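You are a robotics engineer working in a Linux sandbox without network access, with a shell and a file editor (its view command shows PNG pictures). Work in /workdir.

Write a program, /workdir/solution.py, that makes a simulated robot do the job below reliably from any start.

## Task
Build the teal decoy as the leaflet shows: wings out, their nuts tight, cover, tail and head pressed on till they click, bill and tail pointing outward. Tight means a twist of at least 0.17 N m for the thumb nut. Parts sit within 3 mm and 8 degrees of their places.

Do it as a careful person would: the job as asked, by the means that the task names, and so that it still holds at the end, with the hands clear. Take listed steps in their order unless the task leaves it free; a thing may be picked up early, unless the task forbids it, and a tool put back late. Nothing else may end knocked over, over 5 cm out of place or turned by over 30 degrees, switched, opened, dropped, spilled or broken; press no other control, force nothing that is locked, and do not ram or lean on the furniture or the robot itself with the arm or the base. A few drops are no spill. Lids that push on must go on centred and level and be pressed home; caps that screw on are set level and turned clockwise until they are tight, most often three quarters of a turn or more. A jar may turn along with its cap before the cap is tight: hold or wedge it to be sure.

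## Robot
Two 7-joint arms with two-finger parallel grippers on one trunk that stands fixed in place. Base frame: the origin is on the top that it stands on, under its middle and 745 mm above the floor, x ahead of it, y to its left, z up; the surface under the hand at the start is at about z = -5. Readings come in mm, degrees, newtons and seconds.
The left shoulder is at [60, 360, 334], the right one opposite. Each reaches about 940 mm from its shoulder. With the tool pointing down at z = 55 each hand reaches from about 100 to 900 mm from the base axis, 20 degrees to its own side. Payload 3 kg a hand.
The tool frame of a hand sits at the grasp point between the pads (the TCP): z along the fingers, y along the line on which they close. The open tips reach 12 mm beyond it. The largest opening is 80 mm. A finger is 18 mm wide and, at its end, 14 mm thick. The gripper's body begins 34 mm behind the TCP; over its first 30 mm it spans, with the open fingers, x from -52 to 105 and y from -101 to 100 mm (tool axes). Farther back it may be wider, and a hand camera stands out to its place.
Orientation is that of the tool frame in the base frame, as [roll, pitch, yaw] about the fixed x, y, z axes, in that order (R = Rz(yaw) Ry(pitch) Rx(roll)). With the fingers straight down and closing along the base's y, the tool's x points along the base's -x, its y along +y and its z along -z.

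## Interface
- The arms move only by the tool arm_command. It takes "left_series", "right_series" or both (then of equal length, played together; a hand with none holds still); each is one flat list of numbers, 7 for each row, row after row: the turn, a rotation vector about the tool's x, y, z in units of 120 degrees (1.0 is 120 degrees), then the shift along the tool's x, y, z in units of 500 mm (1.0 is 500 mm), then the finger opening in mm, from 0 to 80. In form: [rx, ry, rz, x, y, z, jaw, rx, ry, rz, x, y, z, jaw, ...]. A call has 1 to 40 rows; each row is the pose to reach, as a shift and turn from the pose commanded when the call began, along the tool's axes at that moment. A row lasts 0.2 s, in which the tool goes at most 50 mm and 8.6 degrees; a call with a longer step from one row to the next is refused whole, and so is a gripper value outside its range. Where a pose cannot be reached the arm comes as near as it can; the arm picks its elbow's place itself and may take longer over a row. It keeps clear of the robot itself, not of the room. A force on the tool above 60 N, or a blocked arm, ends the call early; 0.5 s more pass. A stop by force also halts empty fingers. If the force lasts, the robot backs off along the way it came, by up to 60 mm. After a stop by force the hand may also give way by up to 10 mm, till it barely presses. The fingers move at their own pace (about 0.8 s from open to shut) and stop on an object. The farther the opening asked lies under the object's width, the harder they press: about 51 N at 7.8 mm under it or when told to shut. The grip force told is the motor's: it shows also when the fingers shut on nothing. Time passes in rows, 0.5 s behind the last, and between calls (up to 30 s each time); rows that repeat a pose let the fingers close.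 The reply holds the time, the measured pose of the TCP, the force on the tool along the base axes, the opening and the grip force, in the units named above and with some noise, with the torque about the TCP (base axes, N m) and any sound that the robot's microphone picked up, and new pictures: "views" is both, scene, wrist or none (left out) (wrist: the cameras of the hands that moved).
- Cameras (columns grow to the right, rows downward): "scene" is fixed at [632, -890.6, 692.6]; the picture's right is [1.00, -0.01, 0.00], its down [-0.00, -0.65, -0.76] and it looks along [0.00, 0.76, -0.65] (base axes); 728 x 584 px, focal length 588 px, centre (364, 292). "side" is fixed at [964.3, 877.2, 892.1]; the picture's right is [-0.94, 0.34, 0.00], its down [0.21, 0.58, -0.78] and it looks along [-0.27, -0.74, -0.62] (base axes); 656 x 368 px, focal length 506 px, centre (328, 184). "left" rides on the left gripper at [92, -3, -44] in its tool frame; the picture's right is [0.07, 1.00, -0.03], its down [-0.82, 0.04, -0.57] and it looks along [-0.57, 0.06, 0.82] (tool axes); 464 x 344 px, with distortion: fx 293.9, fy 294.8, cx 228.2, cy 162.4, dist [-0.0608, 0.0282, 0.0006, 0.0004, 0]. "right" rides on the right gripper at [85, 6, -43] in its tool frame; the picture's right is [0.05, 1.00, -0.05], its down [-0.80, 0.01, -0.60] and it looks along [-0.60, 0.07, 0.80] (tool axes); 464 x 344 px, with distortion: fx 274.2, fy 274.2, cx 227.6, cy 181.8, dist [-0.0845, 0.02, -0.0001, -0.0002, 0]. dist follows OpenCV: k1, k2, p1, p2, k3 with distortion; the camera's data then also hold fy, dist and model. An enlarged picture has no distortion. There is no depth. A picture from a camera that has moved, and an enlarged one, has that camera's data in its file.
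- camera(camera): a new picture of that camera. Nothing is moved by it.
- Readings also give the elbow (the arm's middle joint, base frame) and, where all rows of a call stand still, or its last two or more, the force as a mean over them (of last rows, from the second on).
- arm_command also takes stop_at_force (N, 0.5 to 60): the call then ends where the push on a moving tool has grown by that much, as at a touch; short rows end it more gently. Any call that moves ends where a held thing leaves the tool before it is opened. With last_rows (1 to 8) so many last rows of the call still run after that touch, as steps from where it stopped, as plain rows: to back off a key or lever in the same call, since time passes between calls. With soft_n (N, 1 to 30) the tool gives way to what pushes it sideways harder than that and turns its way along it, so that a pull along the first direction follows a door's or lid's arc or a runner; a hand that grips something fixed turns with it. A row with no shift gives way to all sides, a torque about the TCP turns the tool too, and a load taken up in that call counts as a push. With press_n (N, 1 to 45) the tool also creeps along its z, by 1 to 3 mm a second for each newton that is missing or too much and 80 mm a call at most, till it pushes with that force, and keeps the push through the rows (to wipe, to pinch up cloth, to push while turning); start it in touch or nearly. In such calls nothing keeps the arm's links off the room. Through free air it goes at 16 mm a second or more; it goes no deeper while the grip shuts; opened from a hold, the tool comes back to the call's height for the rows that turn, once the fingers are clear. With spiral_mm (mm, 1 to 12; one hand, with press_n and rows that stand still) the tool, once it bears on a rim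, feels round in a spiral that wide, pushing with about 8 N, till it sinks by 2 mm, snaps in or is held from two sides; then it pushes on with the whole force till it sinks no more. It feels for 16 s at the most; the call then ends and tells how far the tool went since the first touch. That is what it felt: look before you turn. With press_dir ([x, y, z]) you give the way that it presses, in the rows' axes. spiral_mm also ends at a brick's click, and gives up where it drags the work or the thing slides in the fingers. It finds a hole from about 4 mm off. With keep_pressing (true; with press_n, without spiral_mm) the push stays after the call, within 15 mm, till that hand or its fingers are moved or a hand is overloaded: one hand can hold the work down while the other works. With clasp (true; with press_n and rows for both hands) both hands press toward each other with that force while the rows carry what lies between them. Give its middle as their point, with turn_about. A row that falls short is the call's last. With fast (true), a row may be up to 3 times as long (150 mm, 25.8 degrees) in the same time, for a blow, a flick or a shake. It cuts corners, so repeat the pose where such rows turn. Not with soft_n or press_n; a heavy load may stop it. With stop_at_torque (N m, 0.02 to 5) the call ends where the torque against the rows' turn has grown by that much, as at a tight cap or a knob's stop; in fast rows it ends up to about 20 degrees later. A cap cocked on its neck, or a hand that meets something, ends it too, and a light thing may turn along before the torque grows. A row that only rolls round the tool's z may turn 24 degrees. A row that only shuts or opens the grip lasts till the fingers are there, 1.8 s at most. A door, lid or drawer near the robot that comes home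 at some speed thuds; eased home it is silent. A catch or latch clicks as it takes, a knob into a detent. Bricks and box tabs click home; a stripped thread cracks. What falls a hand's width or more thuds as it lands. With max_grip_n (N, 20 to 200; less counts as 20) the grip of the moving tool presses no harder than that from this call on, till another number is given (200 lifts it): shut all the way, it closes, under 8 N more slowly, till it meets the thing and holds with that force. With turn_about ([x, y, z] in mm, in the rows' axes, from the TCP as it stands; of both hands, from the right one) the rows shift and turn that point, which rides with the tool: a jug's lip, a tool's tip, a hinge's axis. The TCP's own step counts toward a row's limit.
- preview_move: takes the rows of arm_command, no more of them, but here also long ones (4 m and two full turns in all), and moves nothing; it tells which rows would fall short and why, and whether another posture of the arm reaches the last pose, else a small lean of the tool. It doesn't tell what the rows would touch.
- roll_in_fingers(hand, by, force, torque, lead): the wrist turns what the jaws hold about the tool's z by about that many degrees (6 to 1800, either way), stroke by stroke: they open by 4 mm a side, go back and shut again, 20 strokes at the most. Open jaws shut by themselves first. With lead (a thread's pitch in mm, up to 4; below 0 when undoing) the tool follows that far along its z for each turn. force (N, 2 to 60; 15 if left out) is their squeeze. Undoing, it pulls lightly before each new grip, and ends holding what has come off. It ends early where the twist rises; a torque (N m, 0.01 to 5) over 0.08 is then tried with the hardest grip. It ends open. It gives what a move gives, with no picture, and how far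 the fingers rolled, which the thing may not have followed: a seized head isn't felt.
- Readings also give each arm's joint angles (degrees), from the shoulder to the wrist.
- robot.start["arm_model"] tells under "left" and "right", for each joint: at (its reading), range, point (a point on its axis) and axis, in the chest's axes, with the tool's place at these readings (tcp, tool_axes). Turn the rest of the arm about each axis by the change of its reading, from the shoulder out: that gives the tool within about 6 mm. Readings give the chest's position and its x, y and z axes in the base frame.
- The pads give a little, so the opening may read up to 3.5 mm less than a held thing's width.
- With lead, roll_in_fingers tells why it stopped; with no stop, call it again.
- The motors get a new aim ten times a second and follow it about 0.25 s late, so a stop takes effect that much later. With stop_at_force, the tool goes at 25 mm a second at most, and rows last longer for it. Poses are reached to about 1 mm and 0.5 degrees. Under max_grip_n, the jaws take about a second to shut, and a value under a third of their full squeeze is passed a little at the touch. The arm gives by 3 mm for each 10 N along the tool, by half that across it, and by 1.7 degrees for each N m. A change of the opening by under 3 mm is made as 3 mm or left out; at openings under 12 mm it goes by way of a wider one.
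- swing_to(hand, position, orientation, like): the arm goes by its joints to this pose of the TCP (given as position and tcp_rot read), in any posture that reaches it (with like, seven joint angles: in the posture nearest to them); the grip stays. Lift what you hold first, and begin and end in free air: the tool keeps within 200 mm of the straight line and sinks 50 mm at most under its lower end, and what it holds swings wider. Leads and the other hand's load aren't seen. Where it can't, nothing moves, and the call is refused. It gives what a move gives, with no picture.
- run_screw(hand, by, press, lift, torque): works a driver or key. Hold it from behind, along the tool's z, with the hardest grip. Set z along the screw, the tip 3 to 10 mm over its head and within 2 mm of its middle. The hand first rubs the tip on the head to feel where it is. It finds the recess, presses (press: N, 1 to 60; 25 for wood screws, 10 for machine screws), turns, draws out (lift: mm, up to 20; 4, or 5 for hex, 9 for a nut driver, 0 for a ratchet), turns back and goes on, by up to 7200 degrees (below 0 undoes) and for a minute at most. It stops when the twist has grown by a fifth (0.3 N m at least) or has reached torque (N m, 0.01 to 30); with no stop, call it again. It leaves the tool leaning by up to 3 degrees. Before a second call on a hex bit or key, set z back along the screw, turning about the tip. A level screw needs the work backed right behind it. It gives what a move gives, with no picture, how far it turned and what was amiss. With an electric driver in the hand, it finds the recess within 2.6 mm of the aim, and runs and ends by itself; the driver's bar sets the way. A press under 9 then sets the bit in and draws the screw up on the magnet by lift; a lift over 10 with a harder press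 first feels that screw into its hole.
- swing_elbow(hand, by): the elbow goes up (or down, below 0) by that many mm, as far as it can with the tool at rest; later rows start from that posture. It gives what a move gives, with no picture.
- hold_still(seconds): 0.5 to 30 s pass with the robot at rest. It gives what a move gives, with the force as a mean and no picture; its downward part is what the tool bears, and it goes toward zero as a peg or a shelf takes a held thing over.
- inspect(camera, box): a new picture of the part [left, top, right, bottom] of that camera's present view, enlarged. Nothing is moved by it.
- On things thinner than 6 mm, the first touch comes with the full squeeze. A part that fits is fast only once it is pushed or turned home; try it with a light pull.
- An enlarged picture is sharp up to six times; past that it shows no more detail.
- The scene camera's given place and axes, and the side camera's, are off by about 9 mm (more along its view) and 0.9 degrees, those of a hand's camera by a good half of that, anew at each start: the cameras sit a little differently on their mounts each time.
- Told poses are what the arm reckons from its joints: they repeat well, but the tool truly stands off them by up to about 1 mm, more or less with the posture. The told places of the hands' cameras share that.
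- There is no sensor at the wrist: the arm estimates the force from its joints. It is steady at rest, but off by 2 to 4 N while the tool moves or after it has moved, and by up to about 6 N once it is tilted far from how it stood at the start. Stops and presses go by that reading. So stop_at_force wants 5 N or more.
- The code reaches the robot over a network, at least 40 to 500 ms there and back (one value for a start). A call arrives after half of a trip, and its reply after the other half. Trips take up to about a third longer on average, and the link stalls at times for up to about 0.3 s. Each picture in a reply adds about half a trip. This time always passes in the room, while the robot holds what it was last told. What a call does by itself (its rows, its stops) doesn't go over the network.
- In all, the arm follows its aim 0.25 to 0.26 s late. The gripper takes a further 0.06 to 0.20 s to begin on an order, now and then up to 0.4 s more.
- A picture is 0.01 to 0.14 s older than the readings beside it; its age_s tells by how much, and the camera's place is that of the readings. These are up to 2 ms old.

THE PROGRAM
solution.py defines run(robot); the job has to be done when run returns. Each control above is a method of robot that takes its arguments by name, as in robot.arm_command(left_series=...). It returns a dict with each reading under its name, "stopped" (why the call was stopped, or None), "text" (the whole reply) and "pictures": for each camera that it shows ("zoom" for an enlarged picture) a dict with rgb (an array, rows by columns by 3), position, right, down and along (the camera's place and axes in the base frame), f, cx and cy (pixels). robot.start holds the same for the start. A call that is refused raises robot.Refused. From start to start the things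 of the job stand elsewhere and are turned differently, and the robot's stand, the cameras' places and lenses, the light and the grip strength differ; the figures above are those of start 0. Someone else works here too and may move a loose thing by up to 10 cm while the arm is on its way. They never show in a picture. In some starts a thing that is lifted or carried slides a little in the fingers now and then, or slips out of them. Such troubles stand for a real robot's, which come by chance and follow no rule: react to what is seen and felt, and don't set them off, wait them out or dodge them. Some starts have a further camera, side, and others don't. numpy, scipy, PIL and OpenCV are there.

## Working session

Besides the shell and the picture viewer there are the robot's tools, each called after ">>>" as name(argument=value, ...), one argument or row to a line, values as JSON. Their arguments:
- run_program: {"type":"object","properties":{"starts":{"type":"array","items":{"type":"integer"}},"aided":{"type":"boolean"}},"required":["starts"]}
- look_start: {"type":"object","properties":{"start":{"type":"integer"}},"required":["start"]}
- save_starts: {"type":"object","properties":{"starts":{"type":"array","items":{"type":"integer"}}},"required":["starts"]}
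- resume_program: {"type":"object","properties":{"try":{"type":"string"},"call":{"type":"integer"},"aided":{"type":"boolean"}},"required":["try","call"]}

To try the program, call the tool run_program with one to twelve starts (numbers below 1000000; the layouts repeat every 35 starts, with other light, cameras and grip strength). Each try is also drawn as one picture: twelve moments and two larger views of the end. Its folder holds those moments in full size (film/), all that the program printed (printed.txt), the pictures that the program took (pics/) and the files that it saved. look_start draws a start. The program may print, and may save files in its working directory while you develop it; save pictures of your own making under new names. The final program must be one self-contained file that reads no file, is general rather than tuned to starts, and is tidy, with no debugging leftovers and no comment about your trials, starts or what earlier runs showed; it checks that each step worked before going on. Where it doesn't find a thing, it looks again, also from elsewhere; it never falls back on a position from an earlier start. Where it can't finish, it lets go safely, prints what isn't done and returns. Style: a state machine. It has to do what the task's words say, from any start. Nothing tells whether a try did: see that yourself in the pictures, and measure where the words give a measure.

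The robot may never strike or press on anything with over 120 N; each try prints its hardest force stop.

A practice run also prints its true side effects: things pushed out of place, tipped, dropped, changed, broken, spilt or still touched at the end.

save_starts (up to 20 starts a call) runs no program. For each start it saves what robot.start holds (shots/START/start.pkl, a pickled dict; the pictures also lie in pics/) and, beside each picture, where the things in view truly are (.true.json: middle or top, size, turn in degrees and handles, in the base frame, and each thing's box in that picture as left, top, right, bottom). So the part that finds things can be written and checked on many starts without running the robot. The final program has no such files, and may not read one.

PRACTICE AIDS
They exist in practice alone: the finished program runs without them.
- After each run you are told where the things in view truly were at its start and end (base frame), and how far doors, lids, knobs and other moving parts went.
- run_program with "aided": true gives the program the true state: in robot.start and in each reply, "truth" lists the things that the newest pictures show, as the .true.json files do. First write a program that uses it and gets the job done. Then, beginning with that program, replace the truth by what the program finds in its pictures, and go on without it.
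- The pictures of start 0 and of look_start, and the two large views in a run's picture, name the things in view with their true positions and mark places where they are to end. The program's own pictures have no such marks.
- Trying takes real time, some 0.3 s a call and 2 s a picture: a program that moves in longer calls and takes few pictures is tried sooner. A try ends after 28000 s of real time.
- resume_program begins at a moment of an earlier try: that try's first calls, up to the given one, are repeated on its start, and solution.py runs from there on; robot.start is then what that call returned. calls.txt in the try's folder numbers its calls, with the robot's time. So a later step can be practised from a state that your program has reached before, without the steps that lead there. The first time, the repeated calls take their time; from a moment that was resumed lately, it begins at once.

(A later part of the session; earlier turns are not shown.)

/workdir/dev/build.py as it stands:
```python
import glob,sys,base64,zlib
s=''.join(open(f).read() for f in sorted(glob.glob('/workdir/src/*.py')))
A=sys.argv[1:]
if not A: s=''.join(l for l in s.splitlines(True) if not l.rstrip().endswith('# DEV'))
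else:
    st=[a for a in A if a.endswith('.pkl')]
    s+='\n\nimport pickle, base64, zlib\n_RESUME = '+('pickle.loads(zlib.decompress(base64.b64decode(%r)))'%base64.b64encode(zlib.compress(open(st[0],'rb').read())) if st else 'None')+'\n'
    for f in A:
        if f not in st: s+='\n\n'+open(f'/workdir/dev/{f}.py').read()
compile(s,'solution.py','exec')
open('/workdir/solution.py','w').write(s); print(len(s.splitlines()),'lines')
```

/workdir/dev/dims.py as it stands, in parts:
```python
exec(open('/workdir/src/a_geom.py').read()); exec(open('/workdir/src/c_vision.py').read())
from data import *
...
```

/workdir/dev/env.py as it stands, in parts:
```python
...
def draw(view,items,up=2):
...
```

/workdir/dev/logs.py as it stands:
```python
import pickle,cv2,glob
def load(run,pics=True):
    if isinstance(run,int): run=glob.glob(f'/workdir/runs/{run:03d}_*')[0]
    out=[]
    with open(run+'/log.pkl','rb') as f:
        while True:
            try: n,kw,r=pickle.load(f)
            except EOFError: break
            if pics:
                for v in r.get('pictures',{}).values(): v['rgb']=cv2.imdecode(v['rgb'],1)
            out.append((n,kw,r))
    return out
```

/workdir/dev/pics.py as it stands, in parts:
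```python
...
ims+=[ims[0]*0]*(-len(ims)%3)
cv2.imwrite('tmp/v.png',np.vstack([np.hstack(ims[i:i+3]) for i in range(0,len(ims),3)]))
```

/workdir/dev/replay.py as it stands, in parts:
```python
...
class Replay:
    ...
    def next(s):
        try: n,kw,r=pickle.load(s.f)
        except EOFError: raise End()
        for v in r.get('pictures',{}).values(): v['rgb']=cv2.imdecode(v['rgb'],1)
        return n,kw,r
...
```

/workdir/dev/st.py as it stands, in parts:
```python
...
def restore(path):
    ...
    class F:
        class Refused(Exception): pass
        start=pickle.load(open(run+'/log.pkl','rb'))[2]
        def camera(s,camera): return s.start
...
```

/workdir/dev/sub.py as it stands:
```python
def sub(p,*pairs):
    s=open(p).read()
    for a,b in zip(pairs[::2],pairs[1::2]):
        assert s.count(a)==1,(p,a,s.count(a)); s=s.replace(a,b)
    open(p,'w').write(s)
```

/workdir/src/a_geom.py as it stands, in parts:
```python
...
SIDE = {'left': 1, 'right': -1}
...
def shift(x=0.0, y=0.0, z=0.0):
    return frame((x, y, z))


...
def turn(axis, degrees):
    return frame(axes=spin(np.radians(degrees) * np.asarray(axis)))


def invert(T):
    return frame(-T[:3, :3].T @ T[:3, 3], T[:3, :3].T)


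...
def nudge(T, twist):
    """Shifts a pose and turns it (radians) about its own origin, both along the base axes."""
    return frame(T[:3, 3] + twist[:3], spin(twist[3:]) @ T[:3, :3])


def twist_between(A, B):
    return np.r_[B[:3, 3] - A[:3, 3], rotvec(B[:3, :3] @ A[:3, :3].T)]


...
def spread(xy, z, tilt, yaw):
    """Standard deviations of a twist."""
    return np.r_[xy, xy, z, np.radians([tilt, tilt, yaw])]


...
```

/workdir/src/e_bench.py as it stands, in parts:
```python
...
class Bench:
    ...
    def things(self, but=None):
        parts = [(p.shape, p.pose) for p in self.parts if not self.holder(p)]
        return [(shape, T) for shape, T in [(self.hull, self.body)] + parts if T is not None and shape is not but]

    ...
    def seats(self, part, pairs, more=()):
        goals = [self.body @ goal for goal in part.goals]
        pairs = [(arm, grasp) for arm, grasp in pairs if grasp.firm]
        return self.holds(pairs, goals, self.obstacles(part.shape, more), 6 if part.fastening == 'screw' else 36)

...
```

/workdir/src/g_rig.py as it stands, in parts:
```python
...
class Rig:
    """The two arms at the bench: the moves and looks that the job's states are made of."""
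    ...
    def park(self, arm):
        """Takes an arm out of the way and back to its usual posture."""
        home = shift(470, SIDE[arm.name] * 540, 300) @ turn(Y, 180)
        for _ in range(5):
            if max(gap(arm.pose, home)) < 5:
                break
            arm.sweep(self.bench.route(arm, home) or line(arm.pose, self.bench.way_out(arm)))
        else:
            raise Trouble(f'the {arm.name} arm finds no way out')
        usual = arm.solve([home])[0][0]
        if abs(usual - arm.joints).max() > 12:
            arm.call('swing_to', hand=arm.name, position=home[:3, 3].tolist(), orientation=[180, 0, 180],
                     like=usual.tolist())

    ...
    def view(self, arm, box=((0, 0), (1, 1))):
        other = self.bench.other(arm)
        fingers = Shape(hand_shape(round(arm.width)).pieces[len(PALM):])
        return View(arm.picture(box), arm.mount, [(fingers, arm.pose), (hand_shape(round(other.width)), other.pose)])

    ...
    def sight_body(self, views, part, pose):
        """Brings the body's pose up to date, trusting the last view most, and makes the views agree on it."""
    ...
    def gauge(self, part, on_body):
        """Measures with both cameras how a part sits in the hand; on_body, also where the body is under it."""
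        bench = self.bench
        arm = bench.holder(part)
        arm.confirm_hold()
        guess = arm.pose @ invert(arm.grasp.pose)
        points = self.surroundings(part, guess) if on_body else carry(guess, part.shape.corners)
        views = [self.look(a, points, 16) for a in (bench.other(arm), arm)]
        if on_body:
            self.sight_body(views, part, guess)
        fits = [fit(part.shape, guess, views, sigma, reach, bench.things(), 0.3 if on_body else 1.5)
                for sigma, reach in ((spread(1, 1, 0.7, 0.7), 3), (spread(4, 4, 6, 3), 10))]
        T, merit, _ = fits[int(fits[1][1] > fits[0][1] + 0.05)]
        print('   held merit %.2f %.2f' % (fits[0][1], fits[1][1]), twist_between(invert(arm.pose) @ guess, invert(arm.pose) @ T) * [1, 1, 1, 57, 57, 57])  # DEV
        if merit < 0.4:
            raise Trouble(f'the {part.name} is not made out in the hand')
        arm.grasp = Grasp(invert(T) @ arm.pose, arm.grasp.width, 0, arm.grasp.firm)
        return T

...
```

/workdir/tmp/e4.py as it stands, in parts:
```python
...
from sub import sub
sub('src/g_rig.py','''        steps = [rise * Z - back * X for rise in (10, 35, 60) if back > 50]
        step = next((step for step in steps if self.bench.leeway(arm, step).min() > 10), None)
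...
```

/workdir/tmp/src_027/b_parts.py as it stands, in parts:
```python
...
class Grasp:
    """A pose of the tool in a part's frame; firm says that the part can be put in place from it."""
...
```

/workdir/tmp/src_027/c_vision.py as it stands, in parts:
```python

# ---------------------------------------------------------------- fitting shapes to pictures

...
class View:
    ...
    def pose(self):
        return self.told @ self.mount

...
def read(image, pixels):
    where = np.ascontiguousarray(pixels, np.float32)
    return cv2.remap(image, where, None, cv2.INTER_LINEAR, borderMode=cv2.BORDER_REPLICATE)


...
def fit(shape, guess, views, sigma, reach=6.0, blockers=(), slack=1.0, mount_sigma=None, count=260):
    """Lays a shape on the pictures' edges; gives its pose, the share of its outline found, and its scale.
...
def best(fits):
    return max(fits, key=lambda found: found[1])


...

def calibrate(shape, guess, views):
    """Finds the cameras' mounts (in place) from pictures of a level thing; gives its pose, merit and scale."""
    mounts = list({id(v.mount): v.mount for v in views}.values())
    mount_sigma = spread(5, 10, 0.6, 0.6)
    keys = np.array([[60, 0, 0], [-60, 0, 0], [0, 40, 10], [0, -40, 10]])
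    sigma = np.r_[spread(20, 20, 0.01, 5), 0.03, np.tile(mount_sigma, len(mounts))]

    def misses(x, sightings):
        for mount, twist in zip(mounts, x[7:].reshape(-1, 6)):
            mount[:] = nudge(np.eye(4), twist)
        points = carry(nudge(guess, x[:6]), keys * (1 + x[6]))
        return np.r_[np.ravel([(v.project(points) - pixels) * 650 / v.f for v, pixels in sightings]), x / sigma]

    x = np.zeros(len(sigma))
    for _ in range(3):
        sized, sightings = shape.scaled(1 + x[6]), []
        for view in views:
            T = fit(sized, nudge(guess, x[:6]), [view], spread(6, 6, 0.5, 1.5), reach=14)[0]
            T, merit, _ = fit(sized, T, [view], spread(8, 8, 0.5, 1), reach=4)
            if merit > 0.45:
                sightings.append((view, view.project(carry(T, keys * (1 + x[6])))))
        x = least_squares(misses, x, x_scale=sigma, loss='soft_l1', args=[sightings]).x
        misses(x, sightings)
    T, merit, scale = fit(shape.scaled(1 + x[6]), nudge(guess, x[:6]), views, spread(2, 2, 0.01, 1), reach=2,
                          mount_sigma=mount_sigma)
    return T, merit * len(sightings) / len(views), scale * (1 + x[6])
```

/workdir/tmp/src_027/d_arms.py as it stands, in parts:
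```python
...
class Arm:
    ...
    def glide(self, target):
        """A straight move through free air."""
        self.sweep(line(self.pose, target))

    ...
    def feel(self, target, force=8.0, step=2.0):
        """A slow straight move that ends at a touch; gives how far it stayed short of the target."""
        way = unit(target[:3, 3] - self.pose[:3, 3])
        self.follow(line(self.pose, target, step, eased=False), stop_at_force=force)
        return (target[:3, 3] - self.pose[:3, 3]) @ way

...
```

```bash
cd /workdir && cat > tmp/e5.py <<'E'
import sys; sys.path.insert(0,'dev')
from sub import sub
sub('src/c_vision.py','''def calibrate(''','''def fit_held(shape, guess, tool, views, blockers, slack):
    """The best fit of a part in the fingers, between which it may have slid and turned, and its merit."""
    T, merit, _ = fit(shape, guess, views, spread(1, 1, 0.7, 0.7), 3, blockers, slack)
    pads = tool @ shift(z=7)
    slides = np.random.default_rng(0).standard_normal((100, 6)) * [5, 0, 5, 0.05, 0.2, 0.15]
    for slide in [np.zeros(6), *slides]:
        slid = pads @ nudge(np.eye(4), slide) @ invert(pads) @ guess
        for sigma, reach in ((spread(4, 4, 6, 5), 10), (spread(2, 2, 3, 3), 3)):
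            slid, other_merit, _ = fit(shape, slid, views, sigma, reach, blockers, slack)
        if other_merit > merit + 0.05:
            T, merit = slid, other_merit
        if merit > 0.53:
            break
    return T, merit


def calibrate(''')
sub('src/g_rig.py','''        fits = [fit(part.shape, guess, views, sigma, reach, bench.things(), 0.3 if on_body else 1.5)
                for sigma, reach in ((spread(1, 1, 0.7, 0.7), 3), (spread(4, 4, 6, 3), 10))]
        T, merit, _ = fits[int(fits[1][1] > fits[0][1] + 0.05)]
        print('   held merit %.2f %.2f' % (fits[0][1], fits[1][1]), ''','''        T, merit = fit_held(part.shape, guess, arm.pose, views, bench.things(), 0.3 if on_body else 1.5)
        print('   held merit - %.2f' % merit, ''',
'''        """Takes an arm out of the way and back to its usual posture."""
        home = shift(470, SIDE[arm.name] * 540, 300) @ turn(Y, 180)
''','''        """Takes an arm out of the way and back to its usual posture; a part that it holds stays over the table."""
        x, y, z = (430, 330, 260) if arm.part else (470, 540, 300)
        home = shift(x, SIDE[arm.name] * y, z) @ turn(Y, 180)
''')
E
python3 tmp/e5.py; cat > dev/t44.py <<'E'
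from st import *
def replay_views(run,job,upto):
    f=open(run+'/log.pkl','rb'); k=-1; P=[]
    while k<upto:
        n,kw,r=pickle.load(f)
        if n=='refused': continue
        k+=1
        if n!='inspect': job.bench.arms[0].readings.update(r)
        elif k>=upto-1: p=r['pictures']['zoom']; p['rgb']=cv2.imdecode(p['rgb'],1); P.append(p)
    for a in job.bench.arms: a.picture=lambda box:P.pop(0)
run='runs/028_start165'
for st,took,name,k in ((139,148,'cover',153),(139,148,'cover',170),(616,625,'tail',631),(616,625,'tail',647),(616,625,'tail',663)):
    job,b,L=restore(run+'/state_%d.pkl'%st); p=next(p for p in b.parts if p.name==name); a=b.arms[0]
    replay_views(run,job,took); a.part,a.grasp=p,Grasp(invert(p.pose)@a.pose,a.width,0,True)
    replay_views(run,job,k); t=time.time()
    try: job.rig.gauge(p,True)
    except Trouble as e: print(e)
    print(name,k,'%.0f s'%(time.time()-t),len(b.seats(p,[(a,a.grasp)])))
E
python3 dev/t44.py
```

```text
   body merit 0.38 [ 2.19 -0.16 -0.7   0.   -0.04 -0.38]
   body merit 0.58 [-0.45  0.    0.05 -0.    0.    0.23]
   held merit - 0.68 [ -2.54  -1.04  16.7   -0.25 -16.03   0.45]
cover 153 1 s 1
   body merit 0.36 [ 2.35 -0.29 -0.06  0.01 -0.04 -0.3 ]
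   body merit 0.53 [ 1.85  0.13 -0.16 -0.    0.   -0.33]
   held merit - 0.65 [ -1.74  -1.4   15.81   0.49 -14.68   0.42]
cover 170 0 s 1
   body merit 0.62 [ 0.48  0.82 -0.66 -0.02 -0.05 -0.14]
   body merit 0.42 [-0.37 -0.51  0.02  0.    0.    0.23]
   held merit - 0.32 [  5.8    0.48   6.91  -8.16 -16.53  -1.16]
the tail is not made out in the hand
tail 631 11 s 1
   body merit 0.45 [ 2.12  1.31  0.55 -0.    0.01 -0.17]
   body merit 0.42 [-0.81 -0.88  0.01 -0.    0.    0.53]
   held merit - 0.32 [ -4.67  -4.33   0.18   7.37 -48.33  10.02]
the tail is not made out in the hand
tail 647 11 s 1
   body merit 0.45 [ 1.58  0.83  0.16 -0.    0.01 -0.32]
   body merit 0.46 [-0.72 -0.65  0.03  0.    0.    0.37]
   held merit - 0.26 [  0.89  -4.46   2.99   8.65 -14.99   5.89]
the tail is not made out in the hand
tail 663 10 s 1
```

```bash
cd /workdir && cat > dev/t45.py <<'E'
exec(open('dev/t44.py').read().split("run='runs")[0])
run='runs/028_start165'; ims=[]
for st,took,name,k in ((616,625,'tail',631),(616,625,'tail',647)):
    job,b,L=restore(run+'/state_%d.pkl'%st); p=next(p for p in b.parts if p.name==name); a=b.arms[0]
    replay_views(run,job,took); a.part,a.grasp=p,Grasp(invert(p.pose)@a.pose,a.width,0,True)
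    replay_views(run,job,k); G=a.pose@invert(a.grasp.pose)
    V=[job.rig.view(x) for x in b.arms[::-1]]; job.rig.sight_body(V,p,G); R=[]
    for z,ry,rz in itertools.product((0,5,10),(-15,0,15),(-25,-15,15,25)):
        g=a.pose@shift(z=7+z)@turn(Y,ry)@turn(Z,rz)@shift(z=-7)@invert(a.pose)@G
        for s,r in ((spread(4,4,6,5),10),(spread(2,2,3,3),3)): g,m,_=fit(p.shape,g,V,s,r,b.things(),0.3)
        R.append((g,m))
    for g,m in sorted(R,key=lambda r:-r[1])[:5]: print(k,'%.2f'%m,twist_between(invert(a.pose)@G,invert(a.pose)@g)*[1,1,1,57,57,57],a.width)
    ims+=[cv2.resize(draw(v,[(p.shape,best(R)[0])]),(560,420),interpolation=cv2.INTER_AREA) for v in V]
cv2.imwrite('tmp/v.png',np.vstack([np.hstack(ims[:2]),np.hstack(ims[2:])]))
E
python3 dev/t45.py
```

```text
   body merit 0.62 [ 0.48  0.82 -0.66 -0.02 -0.05 -0.14]
   body merit 0.42 [-0.37 -0.51  0.02  0.    0.    0.23]
631 0.40 [ -2.22  -0.49   7.98  -6.67 -30.46  14.78] 30.3
631 0.32 [ -2.06   0.35   7.38 -18.   -30.36  30.53] 30.3
631 0.32 [  1.16   0.27   8.29 -14.43 -24.52  16.58] 30.3
631 0.32 [ -0.7   -0.1    8.18   0.81 -34.86 -25.62] 30.3
631 0.27 [  1.1    0.22   8.25  -3.66 -28.55 -31.75] 30.3
   body merit 0.45 [ 2.12  1.31  0.55 -0.    0.01 -0.17]
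   body merit 0.42 [-0.81 -0.88  0.01 -0.    0.    0.53]
647 0.28 [  1.37  -3.97   7.95  15.39 -24.03 -10.13] 30.3
647 0.25 [ -1.26  -1.72   0.63  20.5  -15.09 -33.44] 30.3
647 0.25 [ -1.37  -1.95   1.19  19.97 -14.08 -33.22] 30.3
647 0.24 [  0.05  -3.93   7.52   9.5  -20.11  12.83] 30.3
647 0.23 [  0.03  -3.93   7.48   9.46 -20.24  12.88] 30.3
```

View /workdir/tmp/v.png

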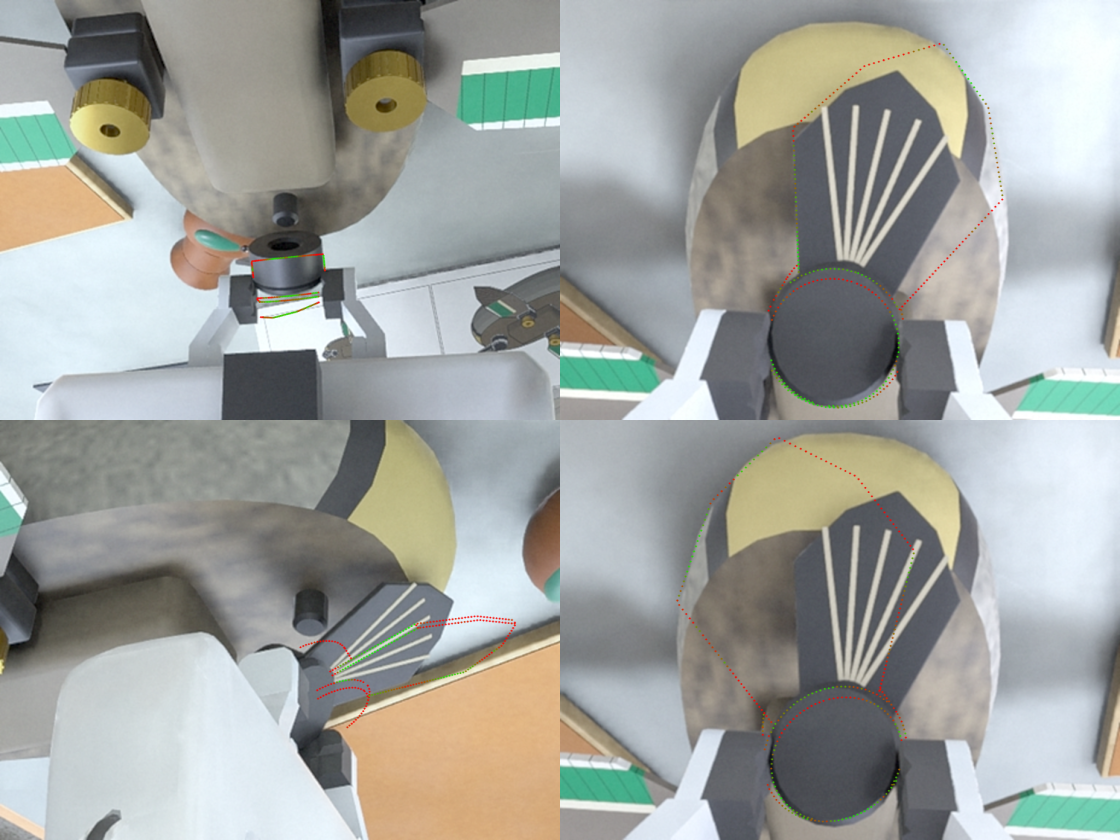

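```bash
cd /workdir && cat > tmp/e6.py <<'E'
import sys; sys.path.insert(0,'dev')
from sub import sub
sub('src/c_vision.py','''standard_normal((100, 6)) * [5, 0, 5, 0.05, 0.2, 0.15]
    for slide in [np.zeros(6), *slides]:
        slid = pads @ nudge(np.eye(4), slide) @ invert(pads) @ guess
''','''standard_normal((160, 6)) * [4, 0, 4, 0.08, 0.35, 0.15]
    for k, slide in enumerate([np.zeros(6), *slides]):
        slid = pads @ nudge(np.eye(4), slide / (1 + k % 2)) @ invert(pads) @ (T if k % 2 else guess)
''')
E
python3 tmp/e6.py; python3 dev/t44.py | grep -v "body merit"; grep -h "held merit" runs/02[4-8]*/out.txt | awk '{m=($3>$4)?$3:$4; print m}' | sort -n | head -20 | tr '\n' ' '
```

```text
   held merit - 0.68 [ -2.54  -1.04  16.7   -0.26 -16.03   0.45]
cover 153 1 s 1
   held merit - 0.65 [ -1.74  -1.4   15.81   0.49 -14.68   0.42]
cover 170 0 s 1
   held merit - 0.65 [-11.46  -1.05   8.94  -5.81 -53.32  10.28]
tail 631 5 s 0
   held merit - 0.53 [-10.92  -1.42   8.53  -4.77 -54.07  10.69]
tail 647 21 s 0
   held merit - 0.56 [-11.07  -1.41  10.3   -4.72 -50.8   10.62]
tail 663 11 s 0
0.12 0.16 0.20 0.28 0.30 0.32 0.36 0.37 0.46 0.54 0.54 0.55 0.57 0.57 0.57 0.57 0.58 0.58 0.58 0.58 
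```

```bash
cd /workdir && cat > dev/exp_cock.py <<'E'
_lower, _once = Rig.lower, []
def _lower2(self, arm, target, enough):
    short = _lower(self, arm, target, enough)
    if arm.part.name == 'right wing' and not _once:
        _once.append(1); print('   TEST: released high'); arm.glide(shift(z=9) @ arm.pose)
        W = arm.pose @ invert(arm.grasp.pose)
        arm.feel(W @ shift(z=1) @ turn(X, -12) @ turn(Y, 8) @ shift(z=-1.5) @ arm.grasp.pose, 10)
    return short
Rig.lower = _lower2
E
python3 dev/build.py exp_cock logwrap
```

```text
2095 lines
```

>>> run_program(
  starts=[72,73,74,75,76,47,49,55],
)

```text
start 72: the program ran to its end; ended at 1503 s after 457 calls; force stops 0; side effects: none; picture: runs/029_start72/film.png
truly, at the start (base frame, mm): teal decoy body middle [547.0, 53.0, 41.0], turned 1.0 degrees; decoy battery pack middle [811.0, 322.0, 7.0], turned -86.0 degrees; wing motor middle [738.0, 370.0, 28.0], turned -62.0 degrees; remote receiver middle [723.0, 289.0, 23.0], turned 164.0 degrees; decoy wing middle [533.0, -362.0, 6.0], turned 130.0 degrees; decoy wing middle [507.0, -213.0, 11.0], turned -68.0 degrees; back cover middle [642.0, 327.0, 17.0], turned -27.0 degrees; thumb nut middle [670.0, -252.0, 11.0], turned -77.0 degrees; thumb nut middle [635.0, -179.0, 11.0], turned -119.0 degrees; decoy tail middle [552.0, 399.0, 21.0], turned 25.0 degrees; decoy head middle [522.0, 299.0, 24.0], turned -61.0 degrees; wing board middle [557.0, -256.0, 1.0], turned 98.0 degrees; orange parts board middle [620.0, 356.0, -1.0], turned 90.0 degrees
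truly, at the end (base frame, mm): teal decoy body middle [548.0, 47.0, 41.0], turned -6.0 degrees; decoy battery pack middle [522.0, 50.0, 46.0], turned 174.0 degrees; wing motor middle [557.0, 46.0, 52.0], turned -6.0 degrees; remote receiver middle [585.0, 43.0, 57.0], turned 174.0 degrees; decoy wing middle [561.0, 162.0, 71.0], turned -6.0 degrees; decoy wing middle [535.0, -68.0, 71.0], turned -7.0 degrees; back cover middle [549.0, 47.0, 68.0], turned -6.0 degrees; thumb nut middle [545.0, 91.0, 85.0], turned 137.0 degrees; thumb nut middle [536.0, 5.0, 85.0], turned 28.0 degrees; decoy tail middle [658.0, 35.0, 72.0], turned -7.0 degrees; decoy head middle [445.0, 58.0, 88.0], turned -6.0 degrees; orange t-shirt middle [605.0, 708.0, 20.0], its own corners (two of the hem, then the upper outer ends) [[640.0, 578.0, -5.0], [629.0, 805.0, -6.0], [512.0, 710.0, -3.0], [556.0, 635.0, -6.0]], the middle of its top edge [529.0, 739.0, 6.0], 18% lying open; orange parts board middle [620.0, 356.0, -1.0], turned 90.0 degrees; wing board middle [557.0, -256.0, 1.0], turned 98.0 degrees
troubles 2 | The decoy is built. | real 1268 cpu 78 MB 361

start 73: the program ran to its end; ended at 1811 s after 597 calls; force stops 0; side effects: none; picture: runs/029_start73/film.png
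truly, at the start (base frame, mm): teal decoy body middle [552.0, 47.0, 38.0], turned -98.0 degrees; decoy battery pack middle [649.0, 192.0, 6.0], turned 1.0 degrees; wing motor middle [584.0, 444.0, 13.0], turned 116.0 degrees; remote receiver middle [658.0, 338.0, 21.0], turned -162.0 degrees; decoy wing middle [535.0, -258.0, 8.0], turned -82.0 degrees; decoy wing middle [545.0, -159.0, 9.0], turned -89.0 degrees; back cover middle [616.0, 302.0, 15.0], turned 136.0 degrees; thumb nut middle [673.0, -240.0, 10.0], turned 12.0 degrees; thumb nut middle [703.0, -160.0, 10.0], turned -53.0 degrees; decoy tail middle [460.0, 342.0, 19.0], turned -16.0 degrees; decoy head middle [435.0, 270.0, 8.0], turned -75.0 degrees; wing board middle [567.0, -224.0, 0.0], turned 77.0 degrees; orange parts board middle [580.0, 319.0, -2.0], turned 107.0 degrees
truly, at the end (base frame, mm): teal decoy body middle [551.0, 47.0, 38.0], turned -99.0 degrees; decoy battery pack middle [556.0, 73.0, 43.0], turned 82.0 degrees; wing motor middle [550.0, 38.0, 49.0], turned 81.0 degrees; remote receiver middle [546.0, 11.0, 53.0], turned 81.0 degrees; decoy wing middle [661.0, 29.0, 67.0], turned -99.0 degrees; decoy wing middle [441.0, 65.0, 67.0], turned -99.0 degrees; back cover middle [551.0, 46.0, 65.0], turned 81.0 degrees; thumb nut middle [594.0, 48.0, 81.0], turned -123.0 degrees; thumb nut middle [511.0, 61.0, 81.0], turned 168.0 degrees; decoy tail middle [535.0, -59.0, 68.0], turned -99.0 degrees; decoy head middle [567.0, 146.0, 84.0], turned -99.0 degrees; orange t-shirt middle [530.0, 720.0, 19.0], its own corners (two of the hem, then the upper outer ends) [[576.0, 593.0, -7.0], [547.0, 819.0, -7.0], [438.0, 714.0, -5.0], [488.0, 643.0, -7.0]], the middle of its top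 edge [453.0, 745.0, 4.0], 18% lying open; orange parts board middle [580.0, 319.0, -2.0], turned 107.0 degrees; wing board middle [567.0, -224.0, 0.0], turned 77.0 degrees
troubles 2 | The decoy is built. | real 1604 cpu 200 MB 361

start 74: the program ran to its end; ended at 1939 s after 606 calls; force stops 0; side effects: none; picture: runs/029_start74/film.png
truly, at the start (base frame, mm): teal decoy body middle [501.0, 40.0, 45.0], turned -44.0 degrees; decoy battery pack middle [693.0, 247.0, 37.0], turned -31.0 degrees; wing motor middle [618.0, 388.0, 32.0], turned 81.0 degrees; remote receiver middle [748.0, 333.0, 10.0], turned 106.0 degrees; decoy wing middle [392.0, -356.0, 13.0], turned 69.0 degrees; decoy wing middle [451.0, -212.0, 15.0], turned 77.0 degrees; back cover middle [596.0, 323.0, 21.0], turned 14.0 degrees; thumb nut middle [620.0, -220.0, 15.0], turned -139.0 degrees; thumb nut middle [529.0, -286.0, 15.0], turned -89.0 degrees; decoy tail middle [483.0, 351.0, 24.0], turned 116.0 degrees; decoy head middle [553.0, 236.0, 41.0], turned -172.0 degrees; orange parts board middle [586.0, 305.0, 3.0], turned 96.0 degrees; wing board middle [488.0, -273.0, 5.0], turned 79.0 degrees
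truly, at the end (base frame, mm): teal decoy body middle [500.0, 34.0, 45.0], turned -48.0 degrees; decoy battery pack middle [482.0, 54.0, 50.0], turned -49.0 degrees; wing motor middle [506.0, 28.0, 56.0], turned 132.0 degrees; remote receiver middle [525.0, 6.0, 61.0], turned 132.0 degrees; decoy wing middle [586.0, 110.0, 75.0], turned -49.0 degrees; decoy wing middle [414.0, -43.0, 75.0], turned -48.0 degrees; back cover middle [501.0, 33.0, 72.0], turned -48.0 degrees; thumb nut middle [462.0, 11.0, 89.0], turned -180.0 degrees; thumb nut middle [527.0, 68.0, 89.0], turned -87.0 degrees; decoy tail middle [573.0, -48.0, 76.0], turned -48.0 degrees; decoy head middle [431.0, 111.0, 92.0], turned -48.0 degrees; orange t-shirt middle [556.0, 684.0, 24.0], its own corners (two of the hem, then the upper outer ends) [[595.0, 555.0, -1.0], [577.0, 782.0, -2.0], [463.0, 683.0, 1.0], [509.0, 609.0, -2.0]], the middle of its top edge [480.0, 713.0, 10.0], 18% lying open; orange parts board middle [586.0, 305.0, 3.0], turned 96.0 degrees; wing board middle [488.0, -273.0, 5.0], turned 79.0 degrees
truly, parts that move: brown card box front wall turns from 90 (shut) to 0 (open) degrees: -0 at the start, -0 to -0 on the way, -0 at the end; brown card box wall top turns from 90 (shut) to 0 (open) degrees: -0 at the start, -0 to -0 on the way, -0 at the end; brown card box inner wall turns from 90 (shut) to 0 (open) degrees: -0 at the start, -0 to -0 on the way, -0 at the end
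troubles 4 | The decoy is built. | real 1628 cpu 197 MB 369

start 75: the program ran to its end; ended at 1548 s after 440 calls; force stops 0; side effects: none; picture: runs/029_start75/film.png
truly, at the start (base frame, mm): teal decoy body middle [467.0, -83.0, 41.0], turned -162.0 degrees; decoy battery pack middle [634.0, 380.0, 32.0], turned -41.0 degrees; wing motor middle [690.0, 228.0, 26.0], turned -37.0 degrees; remote receiver middle [638.0, 236.0, 21.0], turned 82.0 degrees; decoy wing middle [613.0, -312.0, 9.0], turned 114.0 degrees; decoy wing middle [584.0, -217.0, 9.0], turned -63.0 degrees; back cover middle [478.0, 112.0, 4.0], turned -5.0 degrees; thumb nut middle [715.0, -379.0, -1.0], turned -127.0 degrees; thumb nut middle [687.0, -172.0, 10.0], turned 152.0 degrees; decoy tail middle [470.0, 312.0, 18.0], turned -92.0 degrees; decoy head middle [600.0, 113.0, 10.0], turned -95.0 degrees; orange parts board middle [559.0, 281.0, -3.0], turned 98.0 degrees; wing board middle [614.0, -246.0, 0.0], turned 106.0 degrees
truly, at the end (base frame, mm): teal decoy body middle [466.0, -84.0, 41.0], turned -163.0 degrees; decoy battery pack middle [493.0, -77.0, 46.0], turned -163.0 degrees; wing motor middle [458.0, -87.0, 52.0], turned -163.0 degrees; remote receiver middle [429.0, -95.0, 57.0], turned 17.0 degrees; decoy wing middle [500.0, -198.0, 72.0], turned -164.0 degrees; decoy wing middle [432.0, 30.0, 72.0], turned -164.0 degrees; back cover middle [465.0, -85.0, 69.0], turned -163.0 degrees; thumb nut middle [461.0, -39.0, 87.0], turned 139.0 degrees; thumb nut middle [487.0, -125.0, 87.0], turned 47.0 degrees; decoy tail middle [357.0, -117.0, 73.0], turned -163.0 degrees; decoy head middle [568.0, -54.0, 90.0], turned -163.0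 degrees; orange t-shirt middle [490.0, 646.0, 19.0], its own corners (two of the hem, then the upper outer ends) [[545.0, 522.0, -7.0], [498.0, 745.0, -7.0], [398.0, 633.0, -5.0], [453.0, 566.0, -7.0]], the middle of its top edge [410.0, 665.0, 4.0], 18% lying open; orange parts board middle [559.0, 281.0, -3.0], turned 98.0 degrees; wing board middle [614.0, -246.0, 0.0], turned 106.0 degrees
troubles 1 | The decoy is built. | real 1334 cpu 77 MB 363

start 76: the program ran to its end; ended at 1578 s after 453 calls; force stops 0; side effects: none; picture: runs/029_start76/film.png
truly, at the start (base frame, mm): teal decoy body middle [588.0, 41.0, 46.0], turned 160.0 degrees; decoy battery pack middle [710.0, 342.0, 25.0], turned -11.0 degrees; wing motor middle [653.0, 417.0, 32.0], turned 18.0 degrees; remote receiver middle [646.0, 222.0, 15.0], turned -103.0 degrees; decoy wing middle [513.0, -282.0, 12.0], turned -175.0 degrees; decoy wing middle [537.0, -133.0, 15.0], turned 83.0 degrees; back cover middle [578.0, 293.0, 22.0], turned 124.0 degrees; thumb nut middle [642.0, -190.0, 16.0], turned 27.0 degrees; thumb nut middle [638.0, -270.0, 16.0], turned -129.0 degrees; decoy tail middle [468.0, 389.0, 25.0], turned -75.0 degrees; decoy head middle [488.0, 285.0, 28.0], turned 147.0 degrees; orange parts board middle [553.0, 349.0, 4.0], turned 93.0 degrees; wing board middle [544.0, -226.0, 6.0], turned 70.0 degrees; orange t-shirt middle [535.0, 713.0, 25.0], its own corners (two of the hem, then the upper outer ends) [[576.0, 584.0, -1.0], [555.0, 811.0, -1.0], [443.0, 711.0, 1.0], [489.0, 637.0, -2.0]], the middle of its top edge [458.0, 741.0, 10.0], 18% lying open
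truly, at the end (base frame, mm): teal decoy body middle [589.0, 38.0, 46.0], turned 158.0 degrees; decoy battery pack middle [614.0, 27.0, 50.0], turned -22.0 degrees; wing motor middle [581.0, 41.0, 56.0], turned -22.0 degrees; remote receiver middle [554.0, 52.0, 61.0], turned -22.0 degrees; decoy wing middle [544.0, -68.0, 76.0], turned 157.0 degrees; decoy wing middle [633.0, 144.0, 76.0], turned 157.0 degrees; back cover middle [588.0, 38.0, 73.0], turned 158.0 degrees; thumb nut middle [579.0, -5.0, 90.0], turned -110.0 degrees; thumb nut middle [613.0, 75.0, 90.0], turned 158.0 degrees; decoy tail middle [487.0, 80.0, 76.0], turned 158.0 degrees; decoy head middle [684.0, -2.0, 93.0], turned 157.0 degrees; orange t-shirt middle [535.0, 713.0, 25.0], its own corners (two of the hem, then the upper outer ends) [[576.0, 584.0, -1.0], [555.0, 811.0, -1.0], [443.0, 711.0, 1.0], [489.0, 637.0, -2.0]], the middle of its top edge [458.0, 741.0, 10.0], 18% lying open; orange parts board middle [553.0, 349.0, 4.0], turned 93.0 degrees; wing board middle [548.0, -225.0, 6.0], turned 70.0 degrees
truly, parts that move: brown card box right back ear turns from 90 (shut) to 0 (open) degrees: 0 at the start, 0 to 0 on the way, 0 at the end; brown card box front wall turns from 90 (shut) to 0 (open) degrees: -0 at the start, -0 to -0 on the way, -0 at the end; brown card box right side turns from 90 (shut) to 0 (open) degrees: -0 at the start, -0 to -0 on the way, -0 at the end
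troubles 1 | The decoy is built. | real 1361 cpu 97 MB 364

start 47: the program ran to its end; ended at 1750 s after 492 calls; force stops 0; side effects: none; picture: runs/029_start47/film.png
truly, at the start (base frame, mm): teal decoy body middle [590.0, 81.0, 49.0], turned 96.0 degrees; decoy battery pack middle [640.0, 303.0, 40.0], turned 65.0 degrees; wing motor middle [547.0, 443.0, 35.0], turned -153.0 degrees; remote receiver middle [689.0, 391.0, 18.0], turned 167.0 degrees; decoy wing middle [619.0, -297.0, 13.0], turned -161.0 degrees; decoy wing middle [562.0, -136.0, 18.0], turned -87.0 degrees; back cover middle [558.0, 342.0, 24.0], turned -42.0 degrees; thumb nut middle [723.0, -159.0, 18.0], turned -100.0 degrees; thumb nut middle [735.0, -306.0, 11.0], turned -37.0 degrees; decoy tail middle [443.0, 396.0, 27.0], turned 155.0 degrees; decoy head middle [475.0, 314.0, 44.0], turned 89.0 degrees; wing board middle [607.0, -206.0, 8.0], turned 98.0 degrees; orange parts board middle [548.0, 364.0, 6.0], turned 99.0 degrees; decoy leaflet middle [201.0, -60.0, 133.0], turned 91.0 degrees
truly, at the end (base frame, mm): teal decoy body middle [588.0, 72.0, 49.0], turned 82.0 degrees; decoy battery pack middle [584.0, 45.0, 54.0], turned 82.0 degrees; wing motor middle [589.0, 81.0, 60.0], turned 82.0 degrees; remote receiver middle [593.0, 110.0, 65.0], turned 82.0 degrees; decoy wing middle [472.0, 88.0, 80.0], turned 82.0 degrees; decoy wing middle [704.0, 56.0, 80.0], turned 82.0 degrees; back cover middle [588.0, 73.0, 77.0], turned 82.0 degrees; thumb nut middle [543.0, 70.0, 94.0], turned -176.0 degrees; thumb nut middle [630.0, 58.0, 94.0], turned 96.0 degrees; decoy tail middle [603.0, 184.0, 80.0], turned 83.0 degrees; decoy head middle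 [573.0, -33.0, 97.0], turned 82.0 degrees; orange t-shirt middle [457.0, 717.0, 27.0], its own corners (two of the hem, then the upper outer ends) [[519.0, 596.0, 2.0], [460.0, 816.0, 1.0], [366.0, 699.0, 4.0], [424.0, 634.0, 1.0]], the middle of its top edge [376.0, 731.0, 13.0], 18% lying open; orange parts board middle [548.0, 364.0, 6.0], turned 99.0 degrees
truly, parts that move: brown card box inner wall turns from 90 (shut) to 0 (open) degrees: -0 at the start, -0 to -0 on the way, -0 at the end
troubles 3 | The decoy is built. | real 1465 cpu 146 MB 361

start 49: the program ran to its end; ended at 1540 s after 446 calls; force stops 0; side effects: none; picture: runs/029_start49/film.png
truly, at the start (base frame, mm): teal decoy body middle [493.0, 81.0, 41.0], turned -106.0 degrees; decoy battery pack middle [625.0, 495.0, 33.0], turned -122.0 degrees; wing motor middle [670.0, 287.0, 15.0], turned -27.0 degrees; remote receiver middle [711.0, 467.0, -1.0], turned -174.0 degrees; decoy wing middle [508.0, -136.0, 13.0], turned -88.0 degrees; decoy wing middle [711.0, -61.0, -3.0], turned -178.0 degrees; back cover middle [555.0, 392.0, 17.0], turned -74.0 degrees; thumb nut middle [702.0, -279.0, 0.0], turned -35.0 degrees; thumb nut middle [662.0, -161.0, 13.0], turned 162.0 degrees; decoy tail middle [427.0, 443.0, 20.0], turned 159.0 degrees; decoy head middle [484.0, 331.0, 24.0], turned 86.0 degrees; orange parts board middle [545.0, 403.0, -1.0], turned 100.0 degrees; wing board middle [569.0, -173.0, 2.0], turned 107.0 degrees; decoy leaflet middle [198.0, 51.0, 125.0], turned 87.0 degrees
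truly, at the end (base frame, mm): teal decoy body middle [480.0, 82.0, 41.0], turned -103.0 degrees; decoy battery pack middle [486.0, 108.0, 45.0], turned 76.0 degrees; wing motor middle [478.0, 74.0, 51.0], turned -103.0 degrees; remote receiver middle [471.0, 46.0, 56.0], turned -103.0 degrees; decoy wing middle [592.0, 57.0, 70.0], turned -103.0 degrees; decoy wing middle [368.0, 108.0, 70.0], turned -103.0 degrees; back cover middle [480.0, 81.0, 68.0], turned 77.0 degrees; thumb nut middle [439.0, 99.0, 84.0], turned 26.0 degrees; thumb nut middle [524.0, 80.0, 84.0], turned -140.0 degrees; decoy tail middle [455.0, -25.0, 71.0], turned -103.0 degrees; decoy head middle [503.0, 183.0, 88.0], turned -103.0 degrees; orange parts board middle [545.0, 403.0, -1.0], turned 100.0 degrees; orange t-shirt middle [476.0, 764.0, 20.0], its own corners (two of the hem, then the upper outer ends) [[532.0, 641.0, -6.0], [484.0, 864.0, -6.0], [384.0, 751.0, -4.0], [439.0, 684.0, -6.0]], the middle of its top edge [396.0, 782.0, 5.0], 18% lying open
troubles 1 | The decoy is built. | real 1334 cpu 117 MB 372

start 55: the program ran to its end; ended at 1567 s after 439 calls; force stops 0; side effects: none; picture: runs/029_start55/film.png
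truly, at the start (base frame, mm): teal decoy body middle [627.0, 53.0, 39.0], turned 95.0 degrees; decoy battery pack middle [628.0, 327.0, 31.0], turned 178.0 degrees; wing motor middle [580.0, 450.0, 25.0], turned 132.0 degrees; remote receiver middle [575.0, 258.0, 20.0], turned 143.0 degrees; decoy wing middle [527.0, -234.0, 8.0], turned -74.0 degrees; decoy wing middle [680.0, -153.0, 2.0], turned -71.0 degrees; back cover middle [529.0, 367.0, 14.0], turned -99.0 degrees; thumb nut middle [640.0, -277.0, 9.0], turned 164.0 degrees; thumb nut middle [536.0, -163.0, 9.0], turned -125.0 degrees; decoy tail middle [427.0, 435.0, 18.0], turned 18.0 degrees; decoy head middle [431.0, 259.0, 15.0], turned -53.0 degrees; orange parts board middle [526.0, 358.0, -4.0], turned 87.0 degrees; wing board middle [567.0, -196.0, -2.0], turned 84.0 degrees
truly, at the end (base frame, mm): teal decoy body middle [627.0, 45.0, 39.0], turned 87.0 degrees; decoy battery pack middle [625.0, 17.0, 44.0], turned 87.0 degrees; wing motor middle [628.0, 53.0, 50.0], turned 87.0 degrees; remote receiver middle [629.0, 83.0, 55.0], turned 87.0 degrees; decoy wing middle [510.0, 52.0, 70.0], turned 86.0 degrees; decoy wing middle [744.0, 37.0, 70.0], turned 86.0 degrees; back cover middle [627.0, 46.0, 67.0], turned -93.0 degrees; thumb nut middle [670.0, 34.0, 84.0], turned -40.0 degrees; thumb nut middle [582.0, 40.0, 84.0], turned -110.0 degrees; decoy tail middle [633.0, 157.0, 71.0], turned 86.0 degrees; decoy head middle [620.0, -60.0, 87.0], turned 87.0 degrees; orange t-shirt middle [446.0, 711.0, 18.0], its own corners (two of the hem, then the upper outer ends) [[506.0, 590.0, -8.0], [450.0, 811.0, -9.0], [354.0, 695.0, -6.0], [412.0, 630.0, -9.0]], the middle of its top edge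 [365.0, 727.0, 3.0], 18% lying open; orange parts board middle [526.0, 358.0, -4.0], turned 87.0 degrees
truly, parts that move: brown card box right front ear turns from 90 (shut) to 0 (open) degrees: -0 at the start, -0 to -0 on the way, -0 at the end; brown card box inner wall turns from 90 (shut) to 0 (open) degrees: -0 at the start, -0 to -0 on the way, -0 at the end
troubles 2 | The decoy is built. | real 1332 cpu 84 MB 373
```

```bash
cd /workdir; python3 dev/sum.py 029 | cut -c1-150; grep -h -A9 "TEST" runs/029*/out.txt | grep "check "; grep -n "body merit\|body anew" runs/029_start49/out.txt | awk '{l=$0; gsub(/[\[\]]/," "); if ($(NF-5)^2+$(NF-4)^2>9) print l}'
```

```text
== 029_start47
  cal 0.68 found 0.43 exam 0.27 last 0.64 body 0.12 held 0.55 check 0.53 | handovers 0 asides 1 shoves 0 doubtful 1 presses 1 screws 2
   CHECK right wing  #197 t=530 -> the right wing is not seen in its place
   CHECK right nut  #320 t=1072 -> the body is not where it was
   EXAMINE left nut  #340 t=1144 -> the left nut is not where it was
   tighten  right nut  #307 t=1009 wedged True rose ['45.0', '45.0', '21.0'] body turned -1.6
   tighten  left nut  #424 t=1553 wedged True rose ['11.0'] body turned 1.6
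== 029_start49
  cal 0.65 found 0.47 exam 0.66 last 0.63 body 0.12 held 0.61 check 0.58 | handovers 2 asides 1 shoves 0 doubtful 0 presses 1 screws 2
   CHECK right wing  #228 t=623 -> the body is not where it was
   tighten  right nut  #321 t=1028 wedged True rose ['2.0'] body turned 0.5
   tighten  left nut  #362 t=1286 wedged True rose ['2.0'] body turned 0.3
== 029_start55
  cal 0.70 found 0.56 exam 0.69 last 0.72 body 0.13 held 0.60 check 0.63 | handovers 1 asides 0 shoves 0 doubtful 0 presses 0 screws 2
   CHECK right wing  #183 t=472 -> the right wing is not seen in its place
   CHECK right nut  #305 t=1030 -> the body is not where it was
   tighten  right nut  #278 t=919 wedged True NOT ['45.0', '45.0', '45.0'] body turned -1.0
   tighten  right nut  #296 t=988 wedged True rose ['6.0'] body turned -2.2
   tighten  left nut  #353 t=1355 wedged True rose ['2.0'] body turned -0.7
== 029_start72
  cal 0.66 found 0.55 exam 0.72 last 0.69 body 0.49 held 0.64 check 0.27 | handovers 2 asides 0 shoves 0 doubtful 0 presses 0 screws 2
   CHECK right wing  #197 t=516 -> the right wing is not seen in its place
   CHECK right wing  #210 t=557 -> the right wing is not seen in its place
   tighten  right nut  #311 t=978 wedged True rose ['24.0'] body turned -0.1
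   tighten  left nut  #356 t=1250 wedged True rose ['45.0', '2.0'] body turned -0.4
== 029_start73
  cal 0.67 found 0.38 exam 0.66 last 0.65 body 0.46 held 0.64 check 0.58 | handovers 2 asides 1 shoves 2 doubtful 0 presses 2 screws 2
   SEAT receiver  #258 t=632 -> the receiver does not go into its place
   CHECK right wing  #356 t=882 -> the right wing is not seen in its place
   tighten  right nut  #452 t=1273 wedged True rose ['1.0'] body turned -0.2
   tighten  left nut  #497 t=1548 wedged True rose ['2.0'] body turned -1.0
== 029_start74
  cal 0.66 found 0.48 exam 0.66 last 0.15 body 0.26 held 0.61 check 0.24 | handovers 1 asides 1 shoves 0 doubtful 0 presses 1 screws 2
   PICK battery  #64 t=153 -> the battery is not where it was
   CHECK right wing  #273 t=722 -> the right wing is not seen in its place
   ALIGN left wing  #325 t=884 -> the left wing slipped out of the left hand
   ALIGN left wing  #378 t=1004 -> the left wing slipped out of the left hand
   tighten  right nut  #481 t=1415 wedged True rose ['10.0'] body turned 1.5
   tighten  left nut  #525 t=1701 wedged True rose ['7.0'] body turned 1.0
== 029_start75
  cal 0.67 found 0.59 exam 0.73 last 0.69 body 0.48 held 0.65 check 0.61 | handovers 1 asides 1 shoves 0 doubtful 0 presses 1 screws 2
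   CHECK right wing  #214 t=535 -> the right wing is not seen in its place
   tighten  right nut  #307 t=982 wedged True rose ['10.0'] body turned -0.4
   tighten  left nut  #352 t=1296 wedged True rose ['10.0'] body turned 0.5
== 029_start76
  cal 0.66 found 0.43 exam 0.65 last 0.68 body 0.48 held 0.55 check 0.56 | handovers 1 asides 1 shoves 0 doubtful 0 presses 0 screws 2
   CHECK right wing  #211 t=552 -> the right wing is not seen in its place
   tighten  right nut  #321 t=1037 wedged True rose ['45.0', '1.0'] body turned -1.2
   tighten  left nut  #366 t=1333 wedged True rose ['10.0'] body turned -0.1
   check 0.72 [  0.31  -0.26   8.13 -11.24   7.38  -0.87]
   check 0.71 [  0.03  -0.15   8.62 -12.     8.23  -0.47]
   check 0.30 [ 0.91  0.02  2.86 -4.4   7.42  1.81]
   check 0.72 [ -0.04  -0.02   7.89 -11.95   8.2   -0.59]
   check 0.24 [-0.22  0.45  0.22  0.26  1.4  -1.64]
   check 0.71 [ -0.11  -0.15   8.43 -11.62   7.8   -0.8 ]
   check 0.61 [ -0.24  -0.44   7.41 -11.09   8.25  -0.91]
133:   body merit 0.15 [ 1.39  2.93 -0.02 -0.01  0.    0.9 ]
137:   body anew [0.21 0.16 0.43 0.32 0.43 0.32 0.43 0.31] [-12.08   6.04  -0.24   0.04   0.06   2.45]
```

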